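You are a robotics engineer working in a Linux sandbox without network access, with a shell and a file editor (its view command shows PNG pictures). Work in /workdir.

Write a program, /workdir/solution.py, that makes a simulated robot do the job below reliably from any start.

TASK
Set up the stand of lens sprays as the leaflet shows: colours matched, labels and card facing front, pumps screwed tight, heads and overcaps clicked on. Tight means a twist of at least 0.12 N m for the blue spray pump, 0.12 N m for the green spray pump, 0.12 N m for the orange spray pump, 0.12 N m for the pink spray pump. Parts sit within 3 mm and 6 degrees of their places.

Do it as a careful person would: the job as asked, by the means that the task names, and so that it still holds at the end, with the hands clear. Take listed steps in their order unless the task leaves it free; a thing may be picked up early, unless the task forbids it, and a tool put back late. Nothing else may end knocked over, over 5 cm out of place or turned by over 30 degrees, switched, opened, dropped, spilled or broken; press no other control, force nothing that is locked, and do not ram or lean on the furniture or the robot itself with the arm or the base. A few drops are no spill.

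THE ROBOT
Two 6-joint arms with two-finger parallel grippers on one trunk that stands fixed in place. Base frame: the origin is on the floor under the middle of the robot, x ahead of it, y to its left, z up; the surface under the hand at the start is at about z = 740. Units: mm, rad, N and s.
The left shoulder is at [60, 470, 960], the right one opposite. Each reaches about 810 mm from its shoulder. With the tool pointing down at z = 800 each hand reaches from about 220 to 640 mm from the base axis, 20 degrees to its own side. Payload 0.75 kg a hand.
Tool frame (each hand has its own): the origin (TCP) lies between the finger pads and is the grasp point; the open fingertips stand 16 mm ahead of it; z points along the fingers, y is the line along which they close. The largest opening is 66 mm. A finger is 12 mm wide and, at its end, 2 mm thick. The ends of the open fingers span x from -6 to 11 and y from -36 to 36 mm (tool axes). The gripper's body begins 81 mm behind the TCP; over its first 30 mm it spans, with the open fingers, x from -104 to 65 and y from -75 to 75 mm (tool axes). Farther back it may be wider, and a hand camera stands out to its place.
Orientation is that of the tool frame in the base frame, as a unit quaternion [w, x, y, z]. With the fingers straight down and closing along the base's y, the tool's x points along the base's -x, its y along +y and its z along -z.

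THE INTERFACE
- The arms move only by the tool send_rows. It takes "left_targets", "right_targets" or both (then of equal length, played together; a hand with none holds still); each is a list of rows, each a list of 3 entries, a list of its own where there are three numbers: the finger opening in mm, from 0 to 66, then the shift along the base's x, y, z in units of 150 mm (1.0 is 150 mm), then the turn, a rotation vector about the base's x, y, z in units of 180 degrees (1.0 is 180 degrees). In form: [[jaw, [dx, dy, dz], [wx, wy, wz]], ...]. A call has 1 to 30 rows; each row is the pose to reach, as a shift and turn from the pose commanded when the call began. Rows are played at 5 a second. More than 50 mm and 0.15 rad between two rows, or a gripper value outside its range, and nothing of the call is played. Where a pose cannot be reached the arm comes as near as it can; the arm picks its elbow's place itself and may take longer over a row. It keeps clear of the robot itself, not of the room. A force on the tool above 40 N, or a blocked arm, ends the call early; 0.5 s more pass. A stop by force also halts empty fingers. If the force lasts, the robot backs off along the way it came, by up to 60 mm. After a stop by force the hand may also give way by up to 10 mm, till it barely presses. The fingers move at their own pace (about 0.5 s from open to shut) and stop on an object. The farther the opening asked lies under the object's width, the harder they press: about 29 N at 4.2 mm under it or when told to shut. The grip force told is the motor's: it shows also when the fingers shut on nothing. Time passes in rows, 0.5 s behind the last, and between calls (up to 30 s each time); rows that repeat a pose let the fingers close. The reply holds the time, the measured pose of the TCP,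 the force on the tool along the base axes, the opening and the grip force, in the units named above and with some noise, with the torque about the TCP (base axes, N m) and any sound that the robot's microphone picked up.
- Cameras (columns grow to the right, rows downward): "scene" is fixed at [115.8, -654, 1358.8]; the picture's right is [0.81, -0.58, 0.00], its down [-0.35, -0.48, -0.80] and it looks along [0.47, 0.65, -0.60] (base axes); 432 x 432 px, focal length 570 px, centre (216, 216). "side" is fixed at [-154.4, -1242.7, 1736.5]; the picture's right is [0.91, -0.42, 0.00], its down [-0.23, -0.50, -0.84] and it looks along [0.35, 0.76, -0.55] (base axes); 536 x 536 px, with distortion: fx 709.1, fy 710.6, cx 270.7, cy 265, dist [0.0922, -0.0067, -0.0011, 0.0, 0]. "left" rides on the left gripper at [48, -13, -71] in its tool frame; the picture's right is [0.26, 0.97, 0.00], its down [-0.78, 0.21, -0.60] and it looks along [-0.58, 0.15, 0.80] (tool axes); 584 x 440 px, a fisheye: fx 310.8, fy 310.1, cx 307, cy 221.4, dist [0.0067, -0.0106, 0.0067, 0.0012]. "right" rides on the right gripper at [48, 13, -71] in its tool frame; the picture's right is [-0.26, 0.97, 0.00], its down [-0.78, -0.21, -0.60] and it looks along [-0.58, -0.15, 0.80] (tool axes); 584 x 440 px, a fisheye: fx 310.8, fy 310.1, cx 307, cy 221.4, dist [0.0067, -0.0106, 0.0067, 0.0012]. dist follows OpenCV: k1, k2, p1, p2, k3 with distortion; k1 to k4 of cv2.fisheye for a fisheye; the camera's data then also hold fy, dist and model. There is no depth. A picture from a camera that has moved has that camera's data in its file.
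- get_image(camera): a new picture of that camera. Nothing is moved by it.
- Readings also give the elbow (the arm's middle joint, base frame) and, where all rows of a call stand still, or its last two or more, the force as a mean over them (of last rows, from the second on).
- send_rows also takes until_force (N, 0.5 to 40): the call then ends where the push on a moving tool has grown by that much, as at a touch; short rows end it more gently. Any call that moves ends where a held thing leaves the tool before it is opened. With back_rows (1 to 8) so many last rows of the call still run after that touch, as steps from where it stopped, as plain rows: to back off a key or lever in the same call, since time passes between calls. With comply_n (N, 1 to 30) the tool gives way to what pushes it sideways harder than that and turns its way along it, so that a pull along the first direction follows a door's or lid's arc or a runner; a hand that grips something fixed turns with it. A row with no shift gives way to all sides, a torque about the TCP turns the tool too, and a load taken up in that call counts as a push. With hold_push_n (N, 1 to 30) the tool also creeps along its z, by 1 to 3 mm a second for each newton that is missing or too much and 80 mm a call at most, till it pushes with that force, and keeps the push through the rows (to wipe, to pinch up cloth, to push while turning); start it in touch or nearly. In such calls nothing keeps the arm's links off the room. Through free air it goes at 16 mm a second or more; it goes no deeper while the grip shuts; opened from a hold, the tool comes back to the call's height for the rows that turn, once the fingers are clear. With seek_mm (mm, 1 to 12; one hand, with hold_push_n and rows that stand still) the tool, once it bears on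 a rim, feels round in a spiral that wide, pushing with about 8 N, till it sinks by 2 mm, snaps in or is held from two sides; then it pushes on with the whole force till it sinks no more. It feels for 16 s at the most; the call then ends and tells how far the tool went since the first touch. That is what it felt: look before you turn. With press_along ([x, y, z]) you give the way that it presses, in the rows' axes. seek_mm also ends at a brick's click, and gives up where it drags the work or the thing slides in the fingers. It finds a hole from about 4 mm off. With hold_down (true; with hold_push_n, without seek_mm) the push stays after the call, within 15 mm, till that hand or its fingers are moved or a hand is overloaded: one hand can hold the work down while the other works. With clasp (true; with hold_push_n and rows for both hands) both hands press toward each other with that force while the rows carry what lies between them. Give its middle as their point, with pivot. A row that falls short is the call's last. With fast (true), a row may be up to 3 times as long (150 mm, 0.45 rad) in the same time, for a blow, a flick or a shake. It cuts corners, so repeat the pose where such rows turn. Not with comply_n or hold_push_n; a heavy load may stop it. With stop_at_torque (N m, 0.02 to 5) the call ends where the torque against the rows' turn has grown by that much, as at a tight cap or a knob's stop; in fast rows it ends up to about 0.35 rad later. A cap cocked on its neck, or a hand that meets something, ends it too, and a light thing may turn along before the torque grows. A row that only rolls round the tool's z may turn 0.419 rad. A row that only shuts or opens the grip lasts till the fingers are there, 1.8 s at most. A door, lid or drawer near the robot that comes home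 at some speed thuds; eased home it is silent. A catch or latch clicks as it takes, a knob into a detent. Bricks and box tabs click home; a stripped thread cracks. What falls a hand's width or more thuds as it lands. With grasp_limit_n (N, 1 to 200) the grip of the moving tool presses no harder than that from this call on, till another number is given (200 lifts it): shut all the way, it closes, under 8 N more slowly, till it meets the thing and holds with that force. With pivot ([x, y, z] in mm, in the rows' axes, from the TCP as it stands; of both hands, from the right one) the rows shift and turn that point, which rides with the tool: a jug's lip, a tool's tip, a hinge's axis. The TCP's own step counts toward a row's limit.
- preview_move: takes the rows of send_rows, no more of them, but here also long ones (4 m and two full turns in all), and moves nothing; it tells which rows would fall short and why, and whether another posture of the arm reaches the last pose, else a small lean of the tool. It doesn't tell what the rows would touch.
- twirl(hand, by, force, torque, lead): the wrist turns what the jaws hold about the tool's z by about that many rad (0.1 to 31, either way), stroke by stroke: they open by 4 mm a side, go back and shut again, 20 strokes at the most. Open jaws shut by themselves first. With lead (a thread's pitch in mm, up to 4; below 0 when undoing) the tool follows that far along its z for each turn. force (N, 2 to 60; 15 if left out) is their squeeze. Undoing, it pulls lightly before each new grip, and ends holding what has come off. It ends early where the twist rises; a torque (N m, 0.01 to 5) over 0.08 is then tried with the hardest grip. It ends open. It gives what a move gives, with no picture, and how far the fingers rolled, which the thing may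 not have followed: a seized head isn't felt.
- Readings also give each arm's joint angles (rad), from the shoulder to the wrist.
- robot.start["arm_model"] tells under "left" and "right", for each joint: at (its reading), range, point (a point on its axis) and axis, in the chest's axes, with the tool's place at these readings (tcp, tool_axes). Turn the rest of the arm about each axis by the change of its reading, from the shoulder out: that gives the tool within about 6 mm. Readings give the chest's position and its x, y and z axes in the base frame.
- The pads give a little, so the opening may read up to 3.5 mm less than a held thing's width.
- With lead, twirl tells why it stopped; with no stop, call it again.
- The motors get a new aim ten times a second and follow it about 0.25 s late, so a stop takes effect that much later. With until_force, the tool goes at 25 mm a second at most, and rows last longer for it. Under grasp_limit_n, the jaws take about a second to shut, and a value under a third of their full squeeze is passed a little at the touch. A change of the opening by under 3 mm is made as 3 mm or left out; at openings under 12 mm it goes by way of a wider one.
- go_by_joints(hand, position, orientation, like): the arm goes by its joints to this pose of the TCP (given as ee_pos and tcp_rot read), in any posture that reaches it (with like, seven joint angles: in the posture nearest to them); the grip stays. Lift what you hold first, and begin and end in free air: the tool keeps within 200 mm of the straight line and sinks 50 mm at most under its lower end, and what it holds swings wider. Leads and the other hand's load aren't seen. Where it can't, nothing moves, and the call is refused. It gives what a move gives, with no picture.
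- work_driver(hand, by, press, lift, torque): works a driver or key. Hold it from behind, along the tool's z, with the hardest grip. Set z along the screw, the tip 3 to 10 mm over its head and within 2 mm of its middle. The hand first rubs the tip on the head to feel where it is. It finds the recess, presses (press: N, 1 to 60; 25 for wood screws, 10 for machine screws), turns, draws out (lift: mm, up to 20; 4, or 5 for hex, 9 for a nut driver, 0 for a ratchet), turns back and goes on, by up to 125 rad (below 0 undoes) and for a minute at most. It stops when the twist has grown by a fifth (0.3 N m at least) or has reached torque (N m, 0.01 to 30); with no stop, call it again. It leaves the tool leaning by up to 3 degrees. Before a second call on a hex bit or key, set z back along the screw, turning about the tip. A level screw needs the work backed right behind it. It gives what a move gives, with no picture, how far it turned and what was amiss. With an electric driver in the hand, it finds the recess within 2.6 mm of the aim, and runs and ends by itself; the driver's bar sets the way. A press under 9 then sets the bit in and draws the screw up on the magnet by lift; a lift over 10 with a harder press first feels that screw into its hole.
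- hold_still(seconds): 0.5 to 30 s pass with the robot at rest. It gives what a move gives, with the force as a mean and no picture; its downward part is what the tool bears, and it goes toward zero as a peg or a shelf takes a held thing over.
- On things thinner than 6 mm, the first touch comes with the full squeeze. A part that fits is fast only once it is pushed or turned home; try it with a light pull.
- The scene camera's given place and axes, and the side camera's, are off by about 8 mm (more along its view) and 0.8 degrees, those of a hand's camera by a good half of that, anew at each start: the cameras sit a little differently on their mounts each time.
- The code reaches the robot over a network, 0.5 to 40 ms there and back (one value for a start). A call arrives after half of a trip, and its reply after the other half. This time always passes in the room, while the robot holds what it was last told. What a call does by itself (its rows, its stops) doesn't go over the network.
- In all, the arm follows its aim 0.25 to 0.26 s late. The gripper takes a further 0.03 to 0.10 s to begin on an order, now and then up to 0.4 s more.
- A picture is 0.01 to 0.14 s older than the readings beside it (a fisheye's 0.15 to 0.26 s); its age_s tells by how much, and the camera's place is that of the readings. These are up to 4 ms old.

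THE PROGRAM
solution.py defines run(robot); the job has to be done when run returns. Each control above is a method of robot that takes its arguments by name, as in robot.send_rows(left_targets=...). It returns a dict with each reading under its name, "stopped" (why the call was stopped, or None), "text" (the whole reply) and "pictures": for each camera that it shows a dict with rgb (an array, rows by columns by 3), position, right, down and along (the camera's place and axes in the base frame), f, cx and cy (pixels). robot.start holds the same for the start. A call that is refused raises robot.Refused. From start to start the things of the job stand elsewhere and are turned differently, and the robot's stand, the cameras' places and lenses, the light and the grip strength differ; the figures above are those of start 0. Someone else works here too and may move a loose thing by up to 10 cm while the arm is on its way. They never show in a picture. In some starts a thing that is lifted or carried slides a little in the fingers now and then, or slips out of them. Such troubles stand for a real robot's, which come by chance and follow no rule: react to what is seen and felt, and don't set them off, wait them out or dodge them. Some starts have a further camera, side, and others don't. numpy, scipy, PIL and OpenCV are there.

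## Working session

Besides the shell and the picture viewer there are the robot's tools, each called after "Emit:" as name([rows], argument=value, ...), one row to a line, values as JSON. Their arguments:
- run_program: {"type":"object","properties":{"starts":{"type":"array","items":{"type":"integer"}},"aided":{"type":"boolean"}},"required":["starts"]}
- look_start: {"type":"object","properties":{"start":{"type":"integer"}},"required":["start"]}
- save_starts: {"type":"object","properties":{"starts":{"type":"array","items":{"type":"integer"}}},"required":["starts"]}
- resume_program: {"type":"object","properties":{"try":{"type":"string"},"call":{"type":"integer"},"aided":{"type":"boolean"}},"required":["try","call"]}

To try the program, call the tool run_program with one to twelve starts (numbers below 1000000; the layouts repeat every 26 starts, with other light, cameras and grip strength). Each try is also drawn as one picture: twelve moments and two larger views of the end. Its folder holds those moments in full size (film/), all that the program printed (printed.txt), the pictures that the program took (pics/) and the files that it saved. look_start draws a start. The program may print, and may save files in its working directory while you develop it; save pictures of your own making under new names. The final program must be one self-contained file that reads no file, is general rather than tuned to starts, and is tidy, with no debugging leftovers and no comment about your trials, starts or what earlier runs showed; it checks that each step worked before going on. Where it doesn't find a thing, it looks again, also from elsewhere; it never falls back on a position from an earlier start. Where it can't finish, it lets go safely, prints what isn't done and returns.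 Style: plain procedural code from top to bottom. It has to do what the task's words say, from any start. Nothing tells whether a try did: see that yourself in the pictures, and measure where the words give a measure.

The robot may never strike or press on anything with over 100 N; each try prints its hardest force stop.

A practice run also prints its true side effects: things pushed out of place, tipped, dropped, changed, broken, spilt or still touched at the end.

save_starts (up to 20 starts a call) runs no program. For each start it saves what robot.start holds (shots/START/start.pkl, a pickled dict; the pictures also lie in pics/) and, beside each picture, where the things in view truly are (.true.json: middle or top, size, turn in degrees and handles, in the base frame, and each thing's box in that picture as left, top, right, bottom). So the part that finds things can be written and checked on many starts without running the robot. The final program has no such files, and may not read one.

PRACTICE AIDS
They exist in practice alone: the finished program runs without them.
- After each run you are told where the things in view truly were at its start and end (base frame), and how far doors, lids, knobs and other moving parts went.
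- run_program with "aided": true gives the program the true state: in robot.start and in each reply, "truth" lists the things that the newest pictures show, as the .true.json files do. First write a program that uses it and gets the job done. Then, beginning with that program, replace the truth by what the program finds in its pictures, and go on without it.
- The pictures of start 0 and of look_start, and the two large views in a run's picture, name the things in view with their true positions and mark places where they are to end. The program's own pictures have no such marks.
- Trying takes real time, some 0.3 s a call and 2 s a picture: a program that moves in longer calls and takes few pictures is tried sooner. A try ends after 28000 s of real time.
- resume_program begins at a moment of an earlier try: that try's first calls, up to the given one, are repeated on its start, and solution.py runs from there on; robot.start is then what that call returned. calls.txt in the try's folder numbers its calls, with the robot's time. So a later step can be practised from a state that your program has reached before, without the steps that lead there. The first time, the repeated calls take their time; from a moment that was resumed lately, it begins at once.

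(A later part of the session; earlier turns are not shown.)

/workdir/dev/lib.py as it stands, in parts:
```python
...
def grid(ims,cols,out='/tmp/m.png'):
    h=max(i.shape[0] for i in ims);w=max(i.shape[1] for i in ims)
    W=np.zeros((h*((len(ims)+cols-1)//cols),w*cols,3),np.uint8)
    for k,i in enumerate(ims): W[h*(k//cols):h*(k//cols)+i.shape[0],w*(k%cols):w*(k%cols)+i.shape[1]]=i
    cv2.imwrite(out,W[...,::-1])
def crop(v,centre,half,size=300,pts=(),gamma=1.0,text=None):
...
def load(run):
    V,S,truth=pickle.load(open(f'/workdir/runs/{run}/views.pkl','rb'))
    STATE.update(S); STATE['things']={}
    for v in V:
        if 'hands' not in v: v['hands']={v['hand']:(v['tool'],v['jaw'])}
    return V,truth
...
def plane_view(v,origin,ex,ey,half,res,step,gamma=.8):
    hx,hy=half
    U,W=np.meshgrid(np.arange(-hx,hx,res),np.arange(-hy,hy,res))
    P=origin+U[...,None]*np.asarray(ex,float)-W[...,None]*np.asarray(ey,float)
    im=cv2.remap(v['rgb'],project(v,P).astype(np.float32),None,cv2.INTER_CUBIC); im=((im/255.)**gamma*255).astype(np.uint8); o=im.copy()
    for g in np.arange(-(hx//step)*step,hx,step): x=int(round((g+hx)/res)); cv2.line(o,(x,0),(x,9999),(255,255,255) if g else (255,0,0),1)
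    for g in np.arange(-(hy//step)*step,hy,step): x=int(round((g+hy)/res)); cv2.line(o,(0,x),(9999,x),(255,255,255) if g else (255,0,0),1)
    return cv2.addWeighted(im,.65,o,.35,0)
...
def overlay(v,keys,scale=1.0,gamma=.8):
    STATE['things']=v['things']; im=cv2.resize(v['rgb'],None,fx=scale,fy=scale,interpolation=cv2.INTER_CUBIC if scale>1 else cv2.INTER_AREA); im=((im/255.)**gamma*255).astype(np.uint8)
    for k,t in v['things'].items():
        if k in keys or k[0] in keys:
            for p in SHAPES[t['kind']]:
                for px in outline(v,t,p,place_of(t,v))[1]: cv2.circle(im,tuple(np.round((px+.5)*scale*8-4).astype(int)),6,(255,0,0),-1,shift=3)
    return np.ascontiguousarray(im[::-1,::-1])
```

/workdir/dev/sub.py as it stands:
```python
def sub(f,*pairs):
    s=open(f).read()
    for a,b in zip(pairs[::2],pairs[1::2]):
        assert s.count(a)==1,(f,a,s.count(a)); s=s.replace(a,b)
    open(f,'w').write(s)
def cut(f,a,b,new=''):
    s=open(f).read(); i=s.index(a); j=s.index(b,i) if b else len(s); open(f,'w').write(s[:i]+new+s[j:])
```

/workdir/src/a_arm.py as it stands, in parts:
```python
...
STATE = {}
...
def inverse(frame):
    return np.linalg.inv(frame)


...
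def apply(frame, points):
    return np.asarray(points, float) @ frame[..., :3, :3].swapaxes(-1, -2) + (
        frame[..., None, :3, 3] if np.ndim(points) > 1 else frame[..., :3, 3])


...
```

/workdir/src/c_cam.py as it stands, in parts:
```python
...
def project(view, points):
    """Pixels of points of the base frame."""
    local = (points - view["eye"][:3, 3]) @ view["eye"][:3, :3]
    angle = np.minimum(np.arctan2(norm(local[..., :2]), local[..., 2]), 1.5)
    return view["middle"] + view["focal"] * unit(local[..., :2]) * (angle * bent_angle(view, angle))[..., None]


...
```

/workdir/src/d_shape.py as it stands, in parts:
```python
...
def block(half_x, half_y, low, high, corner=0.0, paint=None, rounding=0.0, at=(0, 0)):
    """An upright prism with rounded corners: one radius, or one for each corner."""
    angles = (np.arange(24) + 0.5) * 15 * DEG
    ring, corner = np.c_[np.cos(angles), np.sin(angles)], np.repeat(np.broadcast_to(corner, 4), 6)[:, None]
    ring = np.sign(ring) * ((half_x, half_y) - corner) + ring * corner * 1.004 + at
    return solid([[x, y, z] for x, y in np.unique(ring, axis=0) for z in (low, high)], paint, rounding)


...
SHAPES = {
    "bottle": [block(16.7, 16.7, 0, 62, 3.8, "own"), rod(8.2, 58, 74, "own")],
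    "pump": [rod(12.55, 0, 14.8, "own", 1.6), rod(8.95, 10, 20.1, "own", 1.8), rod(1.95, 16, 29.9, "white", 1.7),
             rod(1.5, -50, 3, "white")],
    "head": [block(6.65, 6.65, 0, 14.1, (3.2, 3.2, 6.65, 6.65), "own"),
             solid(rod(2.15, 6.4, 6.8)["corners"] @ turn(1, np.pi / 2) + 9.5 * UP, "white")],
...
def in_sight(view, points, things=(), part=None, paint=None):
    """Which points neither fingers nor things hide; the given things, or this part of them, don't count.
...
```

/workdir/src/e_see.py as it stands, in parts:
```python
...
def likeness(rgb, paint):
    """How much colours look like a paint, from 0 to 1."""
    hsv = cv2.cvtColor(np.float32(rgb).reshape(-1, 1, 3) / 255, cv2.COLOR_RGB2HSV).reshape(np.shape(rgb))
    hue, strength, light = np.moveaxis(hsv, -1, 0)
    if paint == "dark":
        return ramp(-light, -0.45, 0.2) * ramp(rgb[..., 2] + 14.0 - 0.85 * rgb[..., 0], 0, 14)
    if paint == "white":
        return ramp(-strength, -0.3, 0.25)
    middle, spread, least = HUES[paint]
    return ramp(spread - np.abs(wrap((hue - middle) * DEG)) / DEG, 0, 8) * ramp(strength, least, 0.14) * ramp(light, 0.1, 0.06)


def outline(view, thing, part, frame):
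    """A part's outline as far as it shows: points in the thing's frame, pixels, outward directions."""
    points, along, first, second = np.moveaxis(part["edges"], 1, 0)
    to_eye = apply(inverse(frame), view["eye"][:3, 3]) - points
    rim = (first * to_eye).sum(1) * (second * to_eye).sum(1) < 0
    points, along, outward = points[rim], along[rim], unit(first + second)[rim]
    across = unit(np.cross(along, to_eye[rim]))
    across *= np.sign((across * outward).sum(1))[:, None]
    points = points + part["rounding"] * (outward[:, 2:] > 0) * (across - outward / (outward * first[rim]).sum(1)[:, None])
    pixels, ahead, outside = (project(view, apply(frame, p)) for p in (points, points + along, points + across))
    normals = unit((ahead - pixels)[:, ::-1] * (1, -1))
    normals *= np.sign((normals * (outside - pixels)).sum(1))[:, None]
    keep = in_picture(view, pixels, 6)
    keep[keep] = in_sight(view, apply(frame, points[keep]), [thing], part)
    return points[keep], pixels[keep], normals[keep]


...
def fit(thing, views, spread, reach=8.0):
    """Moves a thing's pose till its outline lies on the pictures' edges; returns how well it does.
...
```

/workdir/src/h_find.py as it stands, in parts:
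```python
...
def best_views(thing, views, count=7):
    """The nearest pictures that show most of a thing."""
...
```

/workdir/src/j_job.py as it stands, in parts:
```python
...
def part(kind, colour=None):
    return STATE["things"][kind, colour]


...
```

View /tmp/m.png

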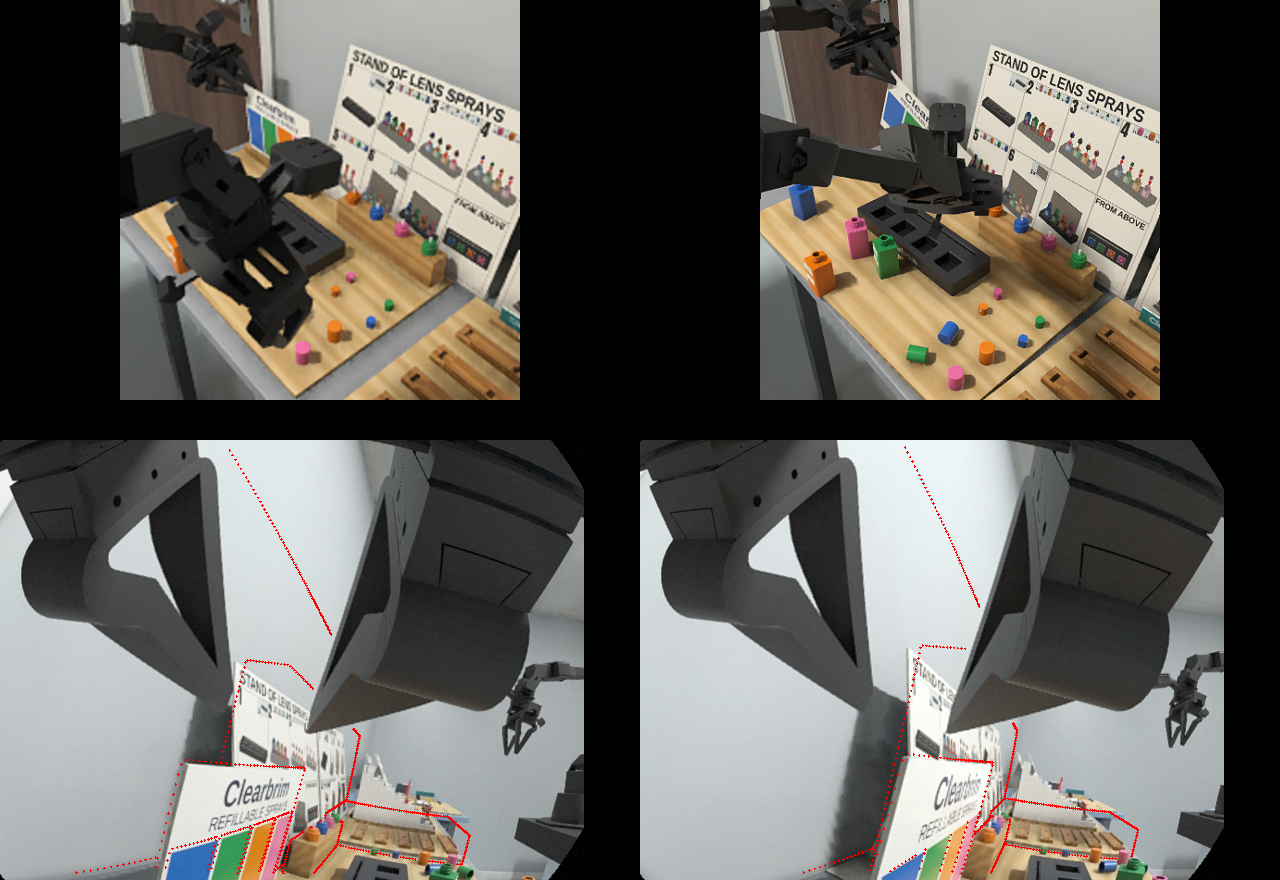

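```bash
cd /workdir && grep -v "held fit" runs/019_start1/printed.txt | cut -c1-170 | sed -n 5,50p; echo; grep -v "held fit" runs/019_start20/printed.txt | cut -c1-170 | sed -n 5,50p
```

```text
  24 unsure ('cap', 'blue') [ 384.59 -240.4   760.06]
  24 unsure ('head', 'green') [ 484.5  -303.04  757.18]
  24 PLAN card ([('left', (3), [([-86.0, 30.0], '', 3.1), ([-91.0, 30.0], '', 0.8)])], (4))
  25 rest fit card 0.65 [-0.88 -0.76 -1.21] [-0.62  0.47 -0.04]
  26 rest fit card 0.52 [ 0.22 -0.38  0.14] [ 0.07  0.17 -0.12]
  27 rest fit card 0.5 [ 0.28 -0.29  0.05] [-0.15 -0.2  -0.05]
  27 width 2.5 24.5
MARK card_held 67
  29   corner [ 2.84 -0.78 12.15] [-0.48 -0.61 -0.04]
  30   corner [ 2.21 -0.37  8.44] [-0.41 -0.26  0.1 ]
  31   corner [-2.14  6.81  3.14] [-0.26  1.78  0.2 ]
  32   corner [ 0.6   6.84 -2.07] [-0.27  0.34  0.04]
MARK card_in 79
  33   going [   0.15 -108.94   16.74   -1.05  110.73   28.61] [-3.0, 4.9, 3.5]
  34   going [  -0.69 -114.51   18.6    -1.07  105.29   28.06] [4.9, -2.4, 5.2]
  35   going [  -0.77 -121.01   18.4    -3.86   98.97   17.63] [-4.8, 3.4, 5.4]
  36   going [  -3.27 -120.05   17.89   -4.53   99.92   14.03] [-8.5, 5.9, 5.4]
  37   level [  -4.45 -121.27   19.77   -4.68   97.89    0.57] [-4.2, 3.7, 8.6]
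card: it does not go into the groove
  37 TROUBLE card_to_slot 94
MARK card_held 94
card: the card is not seen over the stand
  38 TROUBLE card_to_slot 98
MARK end 98

  24 PLAN card ([('left', (3), [([-84.0, 40.0], '', 3.7), ([-90.0, 40.0], '', 0.5)])], (4))
  25 rest fit card 0.67 [ 0.47  0.21 -1.09] [-0.04  0.38 -0.18]
  26 rest fit card 0.6 [-0.01 -0.12  0.12] [ 0.01 -0.03 -0.1 ]
  27 rest fit card 0.57 [ 0.11 -0.19  0.03] [-0.04  0.06 -0.03]
  27 width 2.2 30.8
MARK card_held 67
  29   corner [-2.32  2.6   7.48] [-0.04  0.63  0.07]
  30   corner [0.37 1.68 3.31] [ 0.04 -0.07  0.12]
  31   corner [0.99 0.67 3.26] [-0.05 -0.19  0.17]
  32   corner [0.4  0.62 1.05] [ 0.04 -0.15  0.19]
  33   corner [ 0.29  0.88 -0.87] [ 0.06 -0.18  0.22]
  34   corner [ 0.82  0.37 -2.09] [ 0.06 -0.28  0.19]
MARK card_in 83
  35   going [   0.92 -109.09   13.78    0.12  110.48   27.49] [0.2, 0.1, 2.7]
  36   going [   1.06 -109.97   10.48    0.48  109.61   24.07] [0.4, 1.1, 2.7]
  37   going [   1.05 -110.34    5.94    0.6   109.26   19.2 ] [1.8, 0.2, 2.7]
  38   going [   0.67 -109.85    1.08    0.6   109.74   14.56] [-3.2, 1.8, 2.5]
  39   level [   1.12 -110.4    -1.39    0.95  109.6    -1.1 ] [9.7, -5.8, -1.2]
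  40 rest fit stand 0.4 [ 0.05  0.72 -1.35] [-0.   -0.   -0.09]
  40 rest fit card 0.73 [-0.94  0.78 -0.75] [-0.18  1.4  -0.42]
  40 MISS card [   0.15 -110.71   -0.56    0.78  109.29   -1.32] [-0.19  1.27 -0.15]
MARK parked 101
  40 PLAN card ([('left', (3), [([-87.0, 30.0], '', 3.0), ([-90.0, 30.0], '', 5.0)])], (4))
  41 rest fit card 0.68 [ 0.36 -0.58  0.71] [-0.05  0.33 -0.1 ]
  42 rest fit card 0.59 [-0.17  0.33  0.2 ] [0.1  0.01 0.04]
  43 rest fit card 0.57 [-0.05  0.07  0.05] [-0.01  0.02 -0.02]
  43 width 2.2 31.2
MARK card_held 117
card: the card is not seen over the stand
  44 TROUBLE card_to_holder 121
MARK card_held 121
card: the card is not seen over the stand
  45 TROUBLE card_to_holder 125
MARK end 125
```

```bash
cd /workdir && grep "held fit" runs/019_start1/printed.txt | cut -c1-170; python3 - <<'E'
import pickle
T=pickle.load(open('/workdir/runs/019_start1/texts.pkl','rb'))
for i in range(68,93):
    n,t=T[i]
    L=[l.split(':')[1] for l in t.split('\n') if l.startswith(('left_ee','left_wrist','left_grip_w','left_joint a'))]
    print(i,n,' '.join(L)[:330])
E
```

```text
  28 held fit card 0.61 0.49 [-1.1  -0.45  1.96] [-0.11 -0.2   0.38]
  29 held fit card 0.61 0.48 [-1.58 -0.01  0.38] [-0.05 -0.05  0.16]
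  30 held fit card 0.61 0.49 [0.6  0.09 0.54] [-0.12 -0.13 -0.08]
  31 held fit card 0.36 0.36 [ 4.61 -4.21 -4.31] [ 1.2  -0.03 -1.65]
  32 held fit card 0.51 0.41 [1.42 0.02 1.03] [-0.37 -0.16  0.67]
  33 held fit card 0.56 0.45 [ 0.1  -1.3   1.46] [-0.09  0.09  0.35]
  34 held fit card 0.62 0.49 [-2.4   0.02 -0.11] [0.27 0.08 0.24]
  35 held fit card 0.65 0.52 [-3.99  1.13  7.84] [-1.1  -3.04  0.54]
  36 held fit card 0.64 0.51 [-2.69 -1.83  3.11] [ 0.54 -1.11 -0.31]
  37 held fit card 0.64 0.52 [-5.54 -3.46  7.95] [ 1.47 -4.12 -0.93]
  38 held fit card 0.13 0.19 [-8.94  3.71  7.58] [ 1.46 -0.82  4.08]
68 send_rows  [507.1, -33.8, 985.8]  [-13.5, 10.1, -2.2]  2.0  [0.627, 0.874, 0.0, 0.759, 0.983, 1.068, -1.107]
69 send_rows  [507.2, -33.7, 985.8]  [-12.9, 8.4, -1.5]  2.0  [0.627, 0.874, 0.0, 0.757, 0.983, 1.068, -1.107]
70 get_image 
71 send_rows  [513.6, -26.8, 967.9]  [2.2, -1.5, 3.1]  2.0  [0.611, 0.887, 0.0, 0.792, 1.007, 1.052, -1.15]
72 get_image 
73 send_rows  [513.7, -26.9, 965.2]  [0.7, 0.2, 2.2]  2.0  [0.611, 0.89, 0.0, 0.798, 1.009, 1.051, -1.152]
74 get_image 
75 send_rows  [513.7, -26.3, 961.5]  [2.9, -2.3, 2.8]  2.0  [0.611, 0.892, 0.0, 0.803, 1.009, 1.045, -1.155]
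76 get_image 
77 send_rows  [514.7, -26.8, 958.0]  [-0.8, 2.0, 3.5]  2.0  [0.613, 0.894, 0.0, 0.808, 1.007, 1.035, -1.168]
78 get_image 
79 send_rows  [512.2, -32.0, 957.2]  [1.6, 0.5, 2.1]  2.0  [0.623, 0.894, 0.0, 0.81, 1.005, 1.018, -1.171]
80 send_rows  [513.6, -31.8, 957.3]  [-3.0, 4.9, 3.5]  2.0  [0.623, 0.895, 0.0, 0.81, 1.007, 1.014, -1.169]
81 get_image 
82 send_rows  [515.1, -31.8, 957.3]  [1.7, 1.8, 6.3]  2.2  [0.621, 0.895, 0.0, 0.813, 1.014, 1.007, -1.175]
83 send_rows  [512.9, -34.1, 956.2]  [4.9, -2.4, 5.2]  2.0  [0.625, 0.894, 0.0, 0.824, 1.028, 0.998, -1.19]
84 get_image 
85 send_rows  [511.3, -33.6, 952.4]  [-4.5, 3.5, 3.6]  2.2  [0.625, 0.894, 0.0, 0.834, 1.031, 1.0, -1.192]
86 send_rows  [512.1, -32.9, 951.9]  [-4.8, 3.4, 5.4]  2.0  [0.623, 0.895, 0.0, 0.833, 1.028, 1.0, -1.187]
87 get_image 
88 send_rows  [513.4, -30.7, 950.7]  [-7.4, 4.1, 4.7]  2.2  [0.618, 0.901, 0.0, 0.827, 1.033, 1.012, -1.19]
89 send_rows  [514.0, -28.7, 949.5]  [-8.5, 5.9, 5.4]  2.2  [0.614, 0.901, 0.0, 0.826, 1.026, 1.018, -1.183]
90 get_image 
91 send_rows  [518.5, -21.1, 943.8]  [-4.2, 3.7, 8.6]  2.2  [0.599, 0.904, 0.0, 0.84, 1.037, 1.023, -1.197]
92 get_image 
```

```bash
cd /workdir && python3 - <<'E'
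exec(open('dev/lib.py').read())
V,_=load('019_start1')
grid([overlay(V[i],['card','stand'],1.0) for i in (29,30,31,33)],2)
for i in range(27,36):
    v=V[i]; STATE['things']=v['things']; print(i,v['eye'][:3,3])
E
```

```text
27 [ 395.27 -252.62  924.43]
28 [ 396.07 -252.71  923.86]
29 [ 395.97 -252.51  924.17]
30 [ 389.08 -251.35  924.76]
31 [ 389.43 -250.34  923.39]
32 [ 389.68 -249.37  921.75]
33 [ 389.48 -250.    922.89]
34 [ 389.52 -249.96  922.73]
35 [ 389.63 -249.64  922.25]
```

View /tmp/m.png

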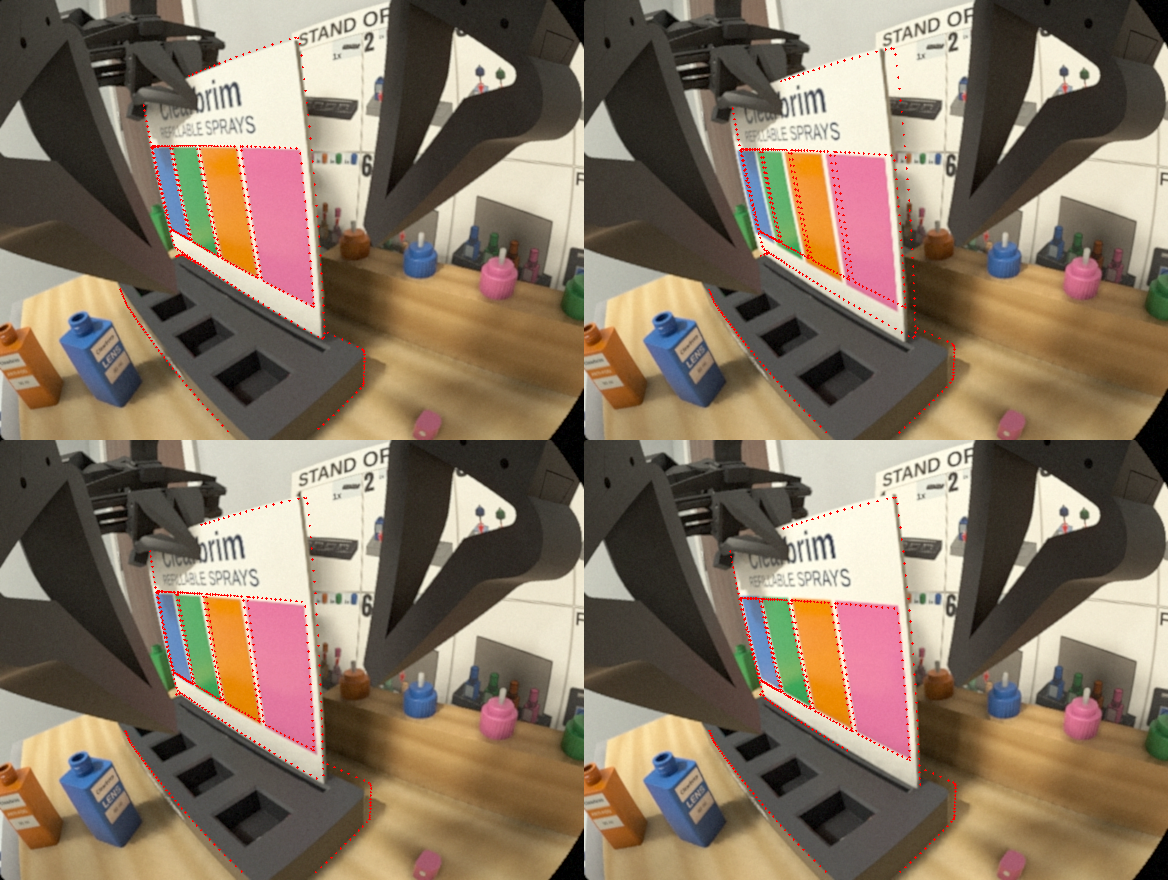

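```bash
cd /workdir && python3 - <<'E'
exec(open('dev/lib.py').read())
V,_=load('019_start20')
print(len(V))
v=V[43]; STATE['things']=v['things']; S=v['things']['stand',None]['pose']
print(apply(inverse(S),v['eye'][:3,3]))
a=overlay(v,['card','fixtures'],1.0)
G=apply(S,(119.4,160,18))
b=crop(v,project(v,apply(S,(119.4,80,18))),70,440)
c=plane_view(v,G,(0,-1,0),(1,0,0),(146,40),0.25,20)
grid([np.hstack([a,b,np.zeros((440,144,3),np.uint8)]),c],1)
E
```

```text
45
[-26.06 -32.8  126.78]
```

View /tmp/m.png

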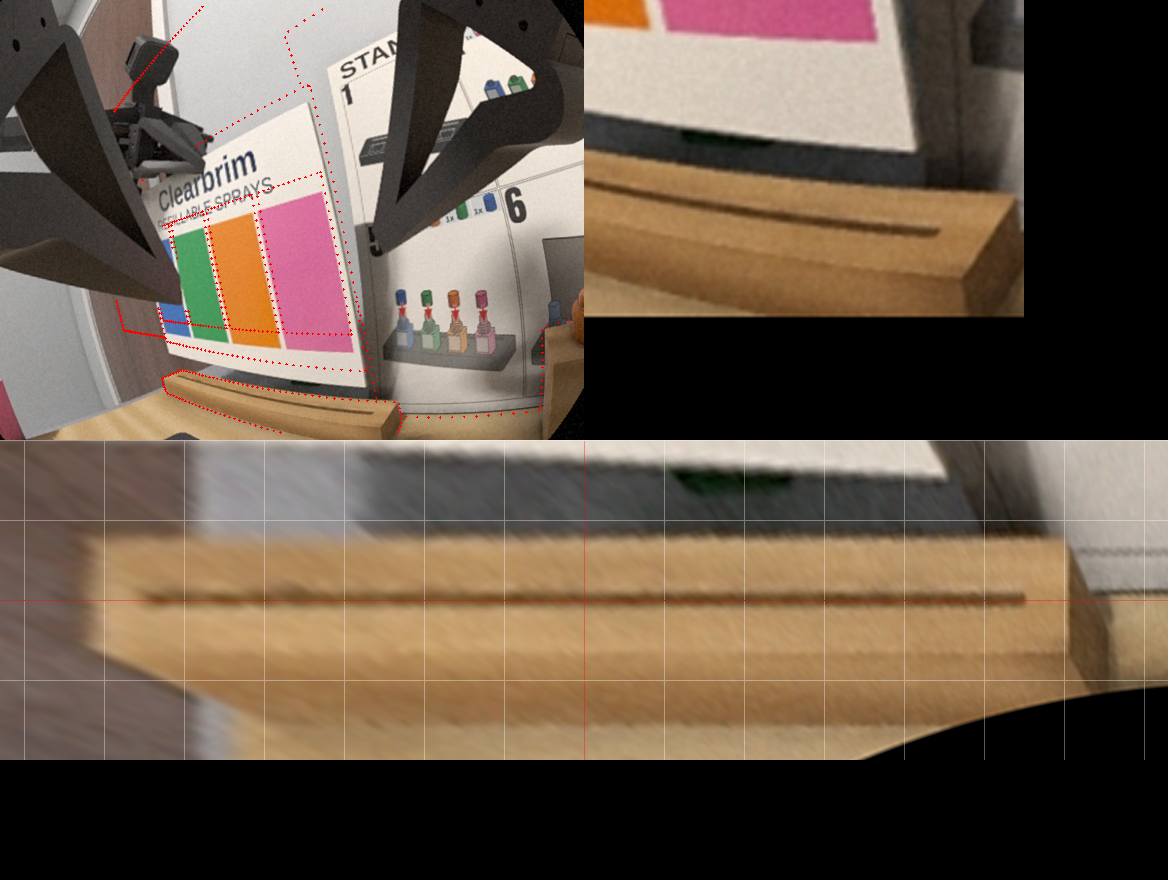

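```bash
cd /workdir && python3 - <<'E'
exec(open('dev/lib.py').read())
V,_=load('019_start20')
th=V[23]['things']; STATE['things']=th; st=th['stand',None]; S=st['pose']
vs=best_views(st,V[:22],4)
ims=[]
for v in vs:
    print(apply(inverse(S),v['eye'][:3,3]))
    ims.append(plane_view(v,apply(S,(0,0,30)),(0,-1,0),(1,0,0),(146,52),0.25,1000,gamma=.5))
grid(ims[:3],1)
E
```

```text
[-184.52 -109.39  261.24]
[-192.87  -61.12  259.83]
[-146.29  187.47  334.61]
[-153.67  318.61  249.4 ]
```

View /tmp/m.png

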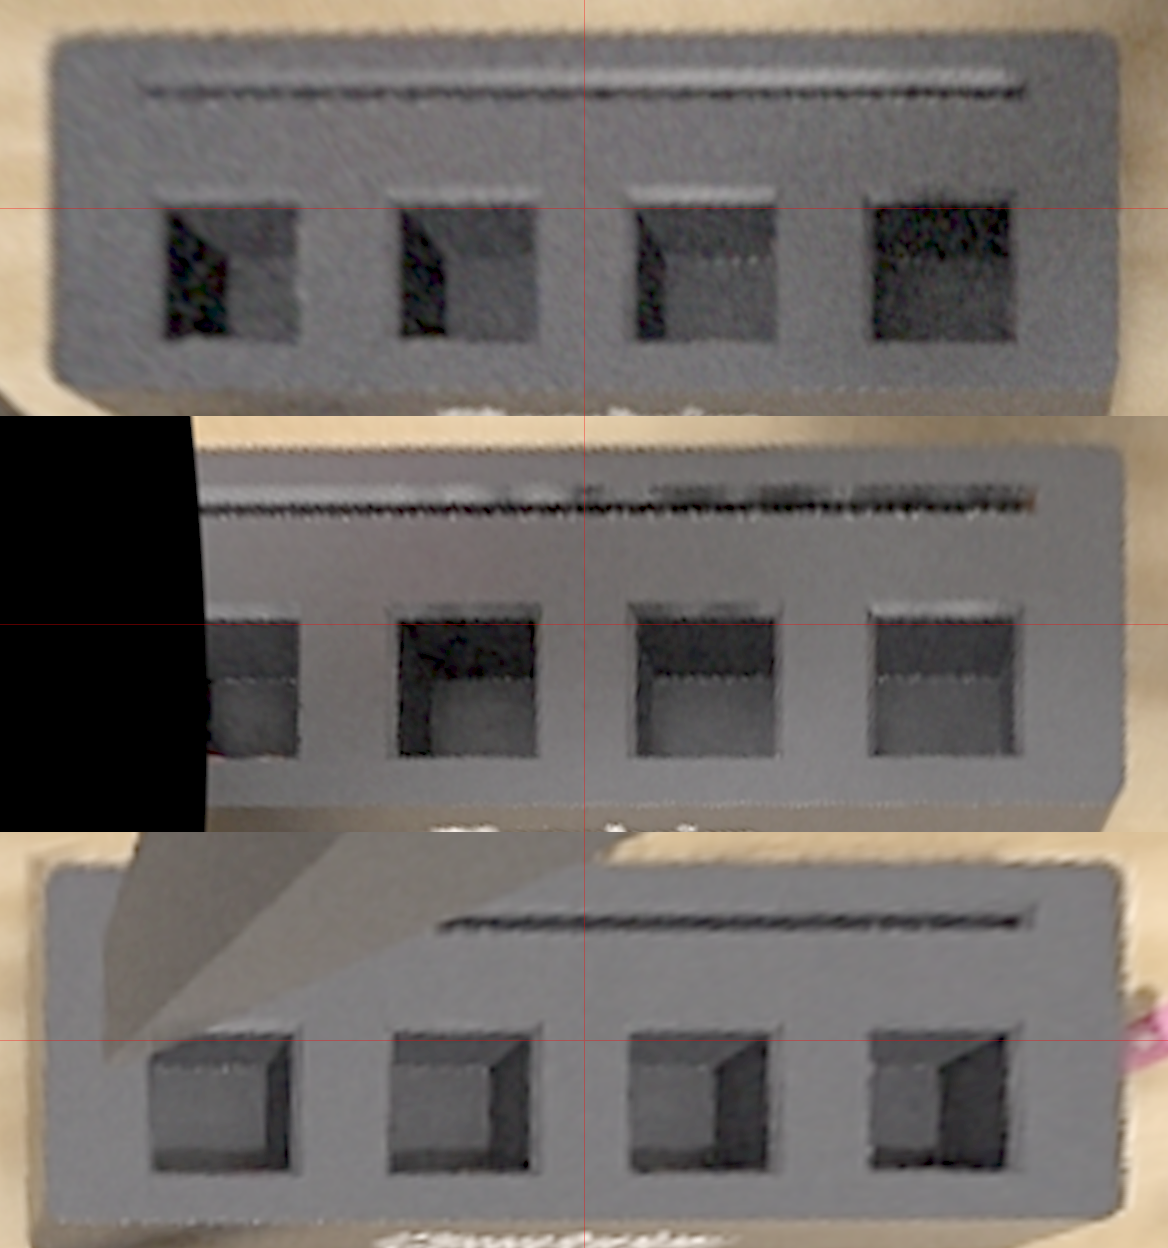

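```bash
cd /workdir && cat dev/findtest.py && python3 - <<'E'
exec(open('/workdir/dev/sub.py').read())
sub('src/e_see.py','''    if paint == "white":''','''    if paint == "shade":
        return -2 * np.log(light + 0.05)
    if paint == "white":''',
'keep[keep] = in_sight(view, apply(frame, points[keep]), [thing], part)','keep[keep] = in_sight(view, apply(frame, points[keep]), [thing], None if part["paint"] == "shade" else part)')
E
cat > /tmp/t.py <<'E'
exec(open('dev/lib.py').read())
SHAPES['pk']=[block(17.4,17.4,27.9,28,0,'shade',at=(-14,y)) for y in (90,30,-30,-90)]
SHAPES['sl']=[block(1.9,110.5,27.9,28,0,'shade',at=(30,0))]
SHAPES['gr']=[block(1.85,110.3,17.9,18,0,'shade',at=(119.4,160))]
SHAPES['ho']=[block(14,122,0,18,at=(119,160))]
import copy
for run in ('019_start20','019_start1','019_start15'):
    V,_=load(run); th=V[24]['things']; STATE['things']=th; st=th['stand',None]; S=st['pose']
    vs=best_views(st,V[:22],10)
    for k in ('pk','sl'):
        t=dict(kind=k,colour=None,pose=S); STATE['things']={a:b for a,b in th.items() if a[0]!='stand'}
        q=fit(t,vs,[2,2,2*(k=='pk'),0,0,0],4); print(run,k,round(q,2),t['pose'][:3,3]-S[:3,3],STATE['dbg'][0][6])
    STATE['things']={a:b for a,b in th.items() if a[0]!='fixtures'}
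    t=dict(kind='ho',colour=None,pose=S); vs=best_views(t,V[:22],10); q=fit(t,vs,[2,2,2,0,0,0],4); print(run,'ho',round(q,2),t['pose'][:3,3]-S[:3,3],STATE['dbg'][0][6])
V,_=load('019_start20'); v=V[43]; th=v['things']; S=th['stand',None]['pose']; STATE['things']={}
t=dict(kind='ho',colour=None,pose=S); q=fit(t,[v],[2,2,2,0,0,0],4); print('ho',q,t['pose'][:3,3]-S[:3,3]); H=t['pose']
t=dict(kind='gr',colour=None,pose=H); q=fit(t,[v],[2,2,0,0,0,0],4); print('gr',q,t['pose'][:3,3]-H[:3,3],STATE['dbg'][0][6])
E
python3 /tmp/t.py
```

```text
exec(open('/workdir/dev/lib.py').read())
for run in sys.argv[1:]:
    V,tr=load(run); V=V[:22]; T=from_truth(tr); t0=time.time()
    find_kit(V); th=STATE['things']
    print('==',run) or (np.array(STATE['dbg']),th['stand',None]['pose'][:3,3]-T['stand',None]['pose'][:3,3],rotvec(th['stand',None]['pose'][:3,:3])[2]/DEG,th['card',None]['pose'][:3,3]-T['card',None]['pose'][:3,3],rotvec(th['card',None]['pose'][:3,:3])/DEG,round(time.time()-t0))
    info={}
    for kind in ('pump','bottle','cap','head'):
        for c in COLOURS:
            find(dict(kind=kind,colour=c),V); info[kind,c]=STATE['dbg']
    for k,d in info.items():
        t=th.get(k)
        if not t: print('  MISSING',k,d,k in T and middle_of(T[k]).round()); continue
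        STATE['dbg']=(9,0); doubt=orient(t,V); od=STATE['dbg']
        fit(t,best_views(t,V),[2,2,1.5,0,0,0.1*has_heading(t)],4)
        e=middle_of(t)-middle_of(T[k]) if k in T else np.zeros(3)
        ax=2 if k[0] in('cap','pump') or not is_upright(t) else 0
        a=np.arccos(np.clip(t['pose'][:3,ax]@T[k]['pose'][:3,ax],-1,1))/DEG if k in T else 0
        if norm(e)>13 or (a>6 and doubt is None) or d[0][1]<.28 or d[0][2]<.66: print('  ',*k,e,round(a),'DOUBT' if doubt is not None else '',np.array(od),d[0])
    
019_start20 pk 0.79 [-0.51  0.08  0.51] 0.17716027964843092
019_start20 sl 0.66 [ 1.03 -0.08  0.  ] 0.0838564573731784
019_start20 ho 0.33 [ 1.19 -0.02 -1.87] -0.0655143171409612
019_start1 pk 0.76 [-0.54 -0.13  0.54] 0.19714986312821497
019_start1 sl 0.82 [ 0.86 -0.79  0.  ] 0.07476702573185004
019_start1 ho 0.28 [ 1.09  0.14 -2.09] -0.043154518494160424
019_start15 pk 0.76 [-0.21 -0.02  0.53] -0.06582609642985271
019_start15 sl 0.53 [ 0.91 -1.16  0.  ] 0.1516522514919545
019_start15 ho 0.33 [ 0.49 -0.07 -2.02] -0.10966300477994541
ho 0.35964994220701174 [1.85 0.94 0.04]
gr 0.7231298358460406 [-1.58 -0.54 -0.  ] 0.07789913405350078
```

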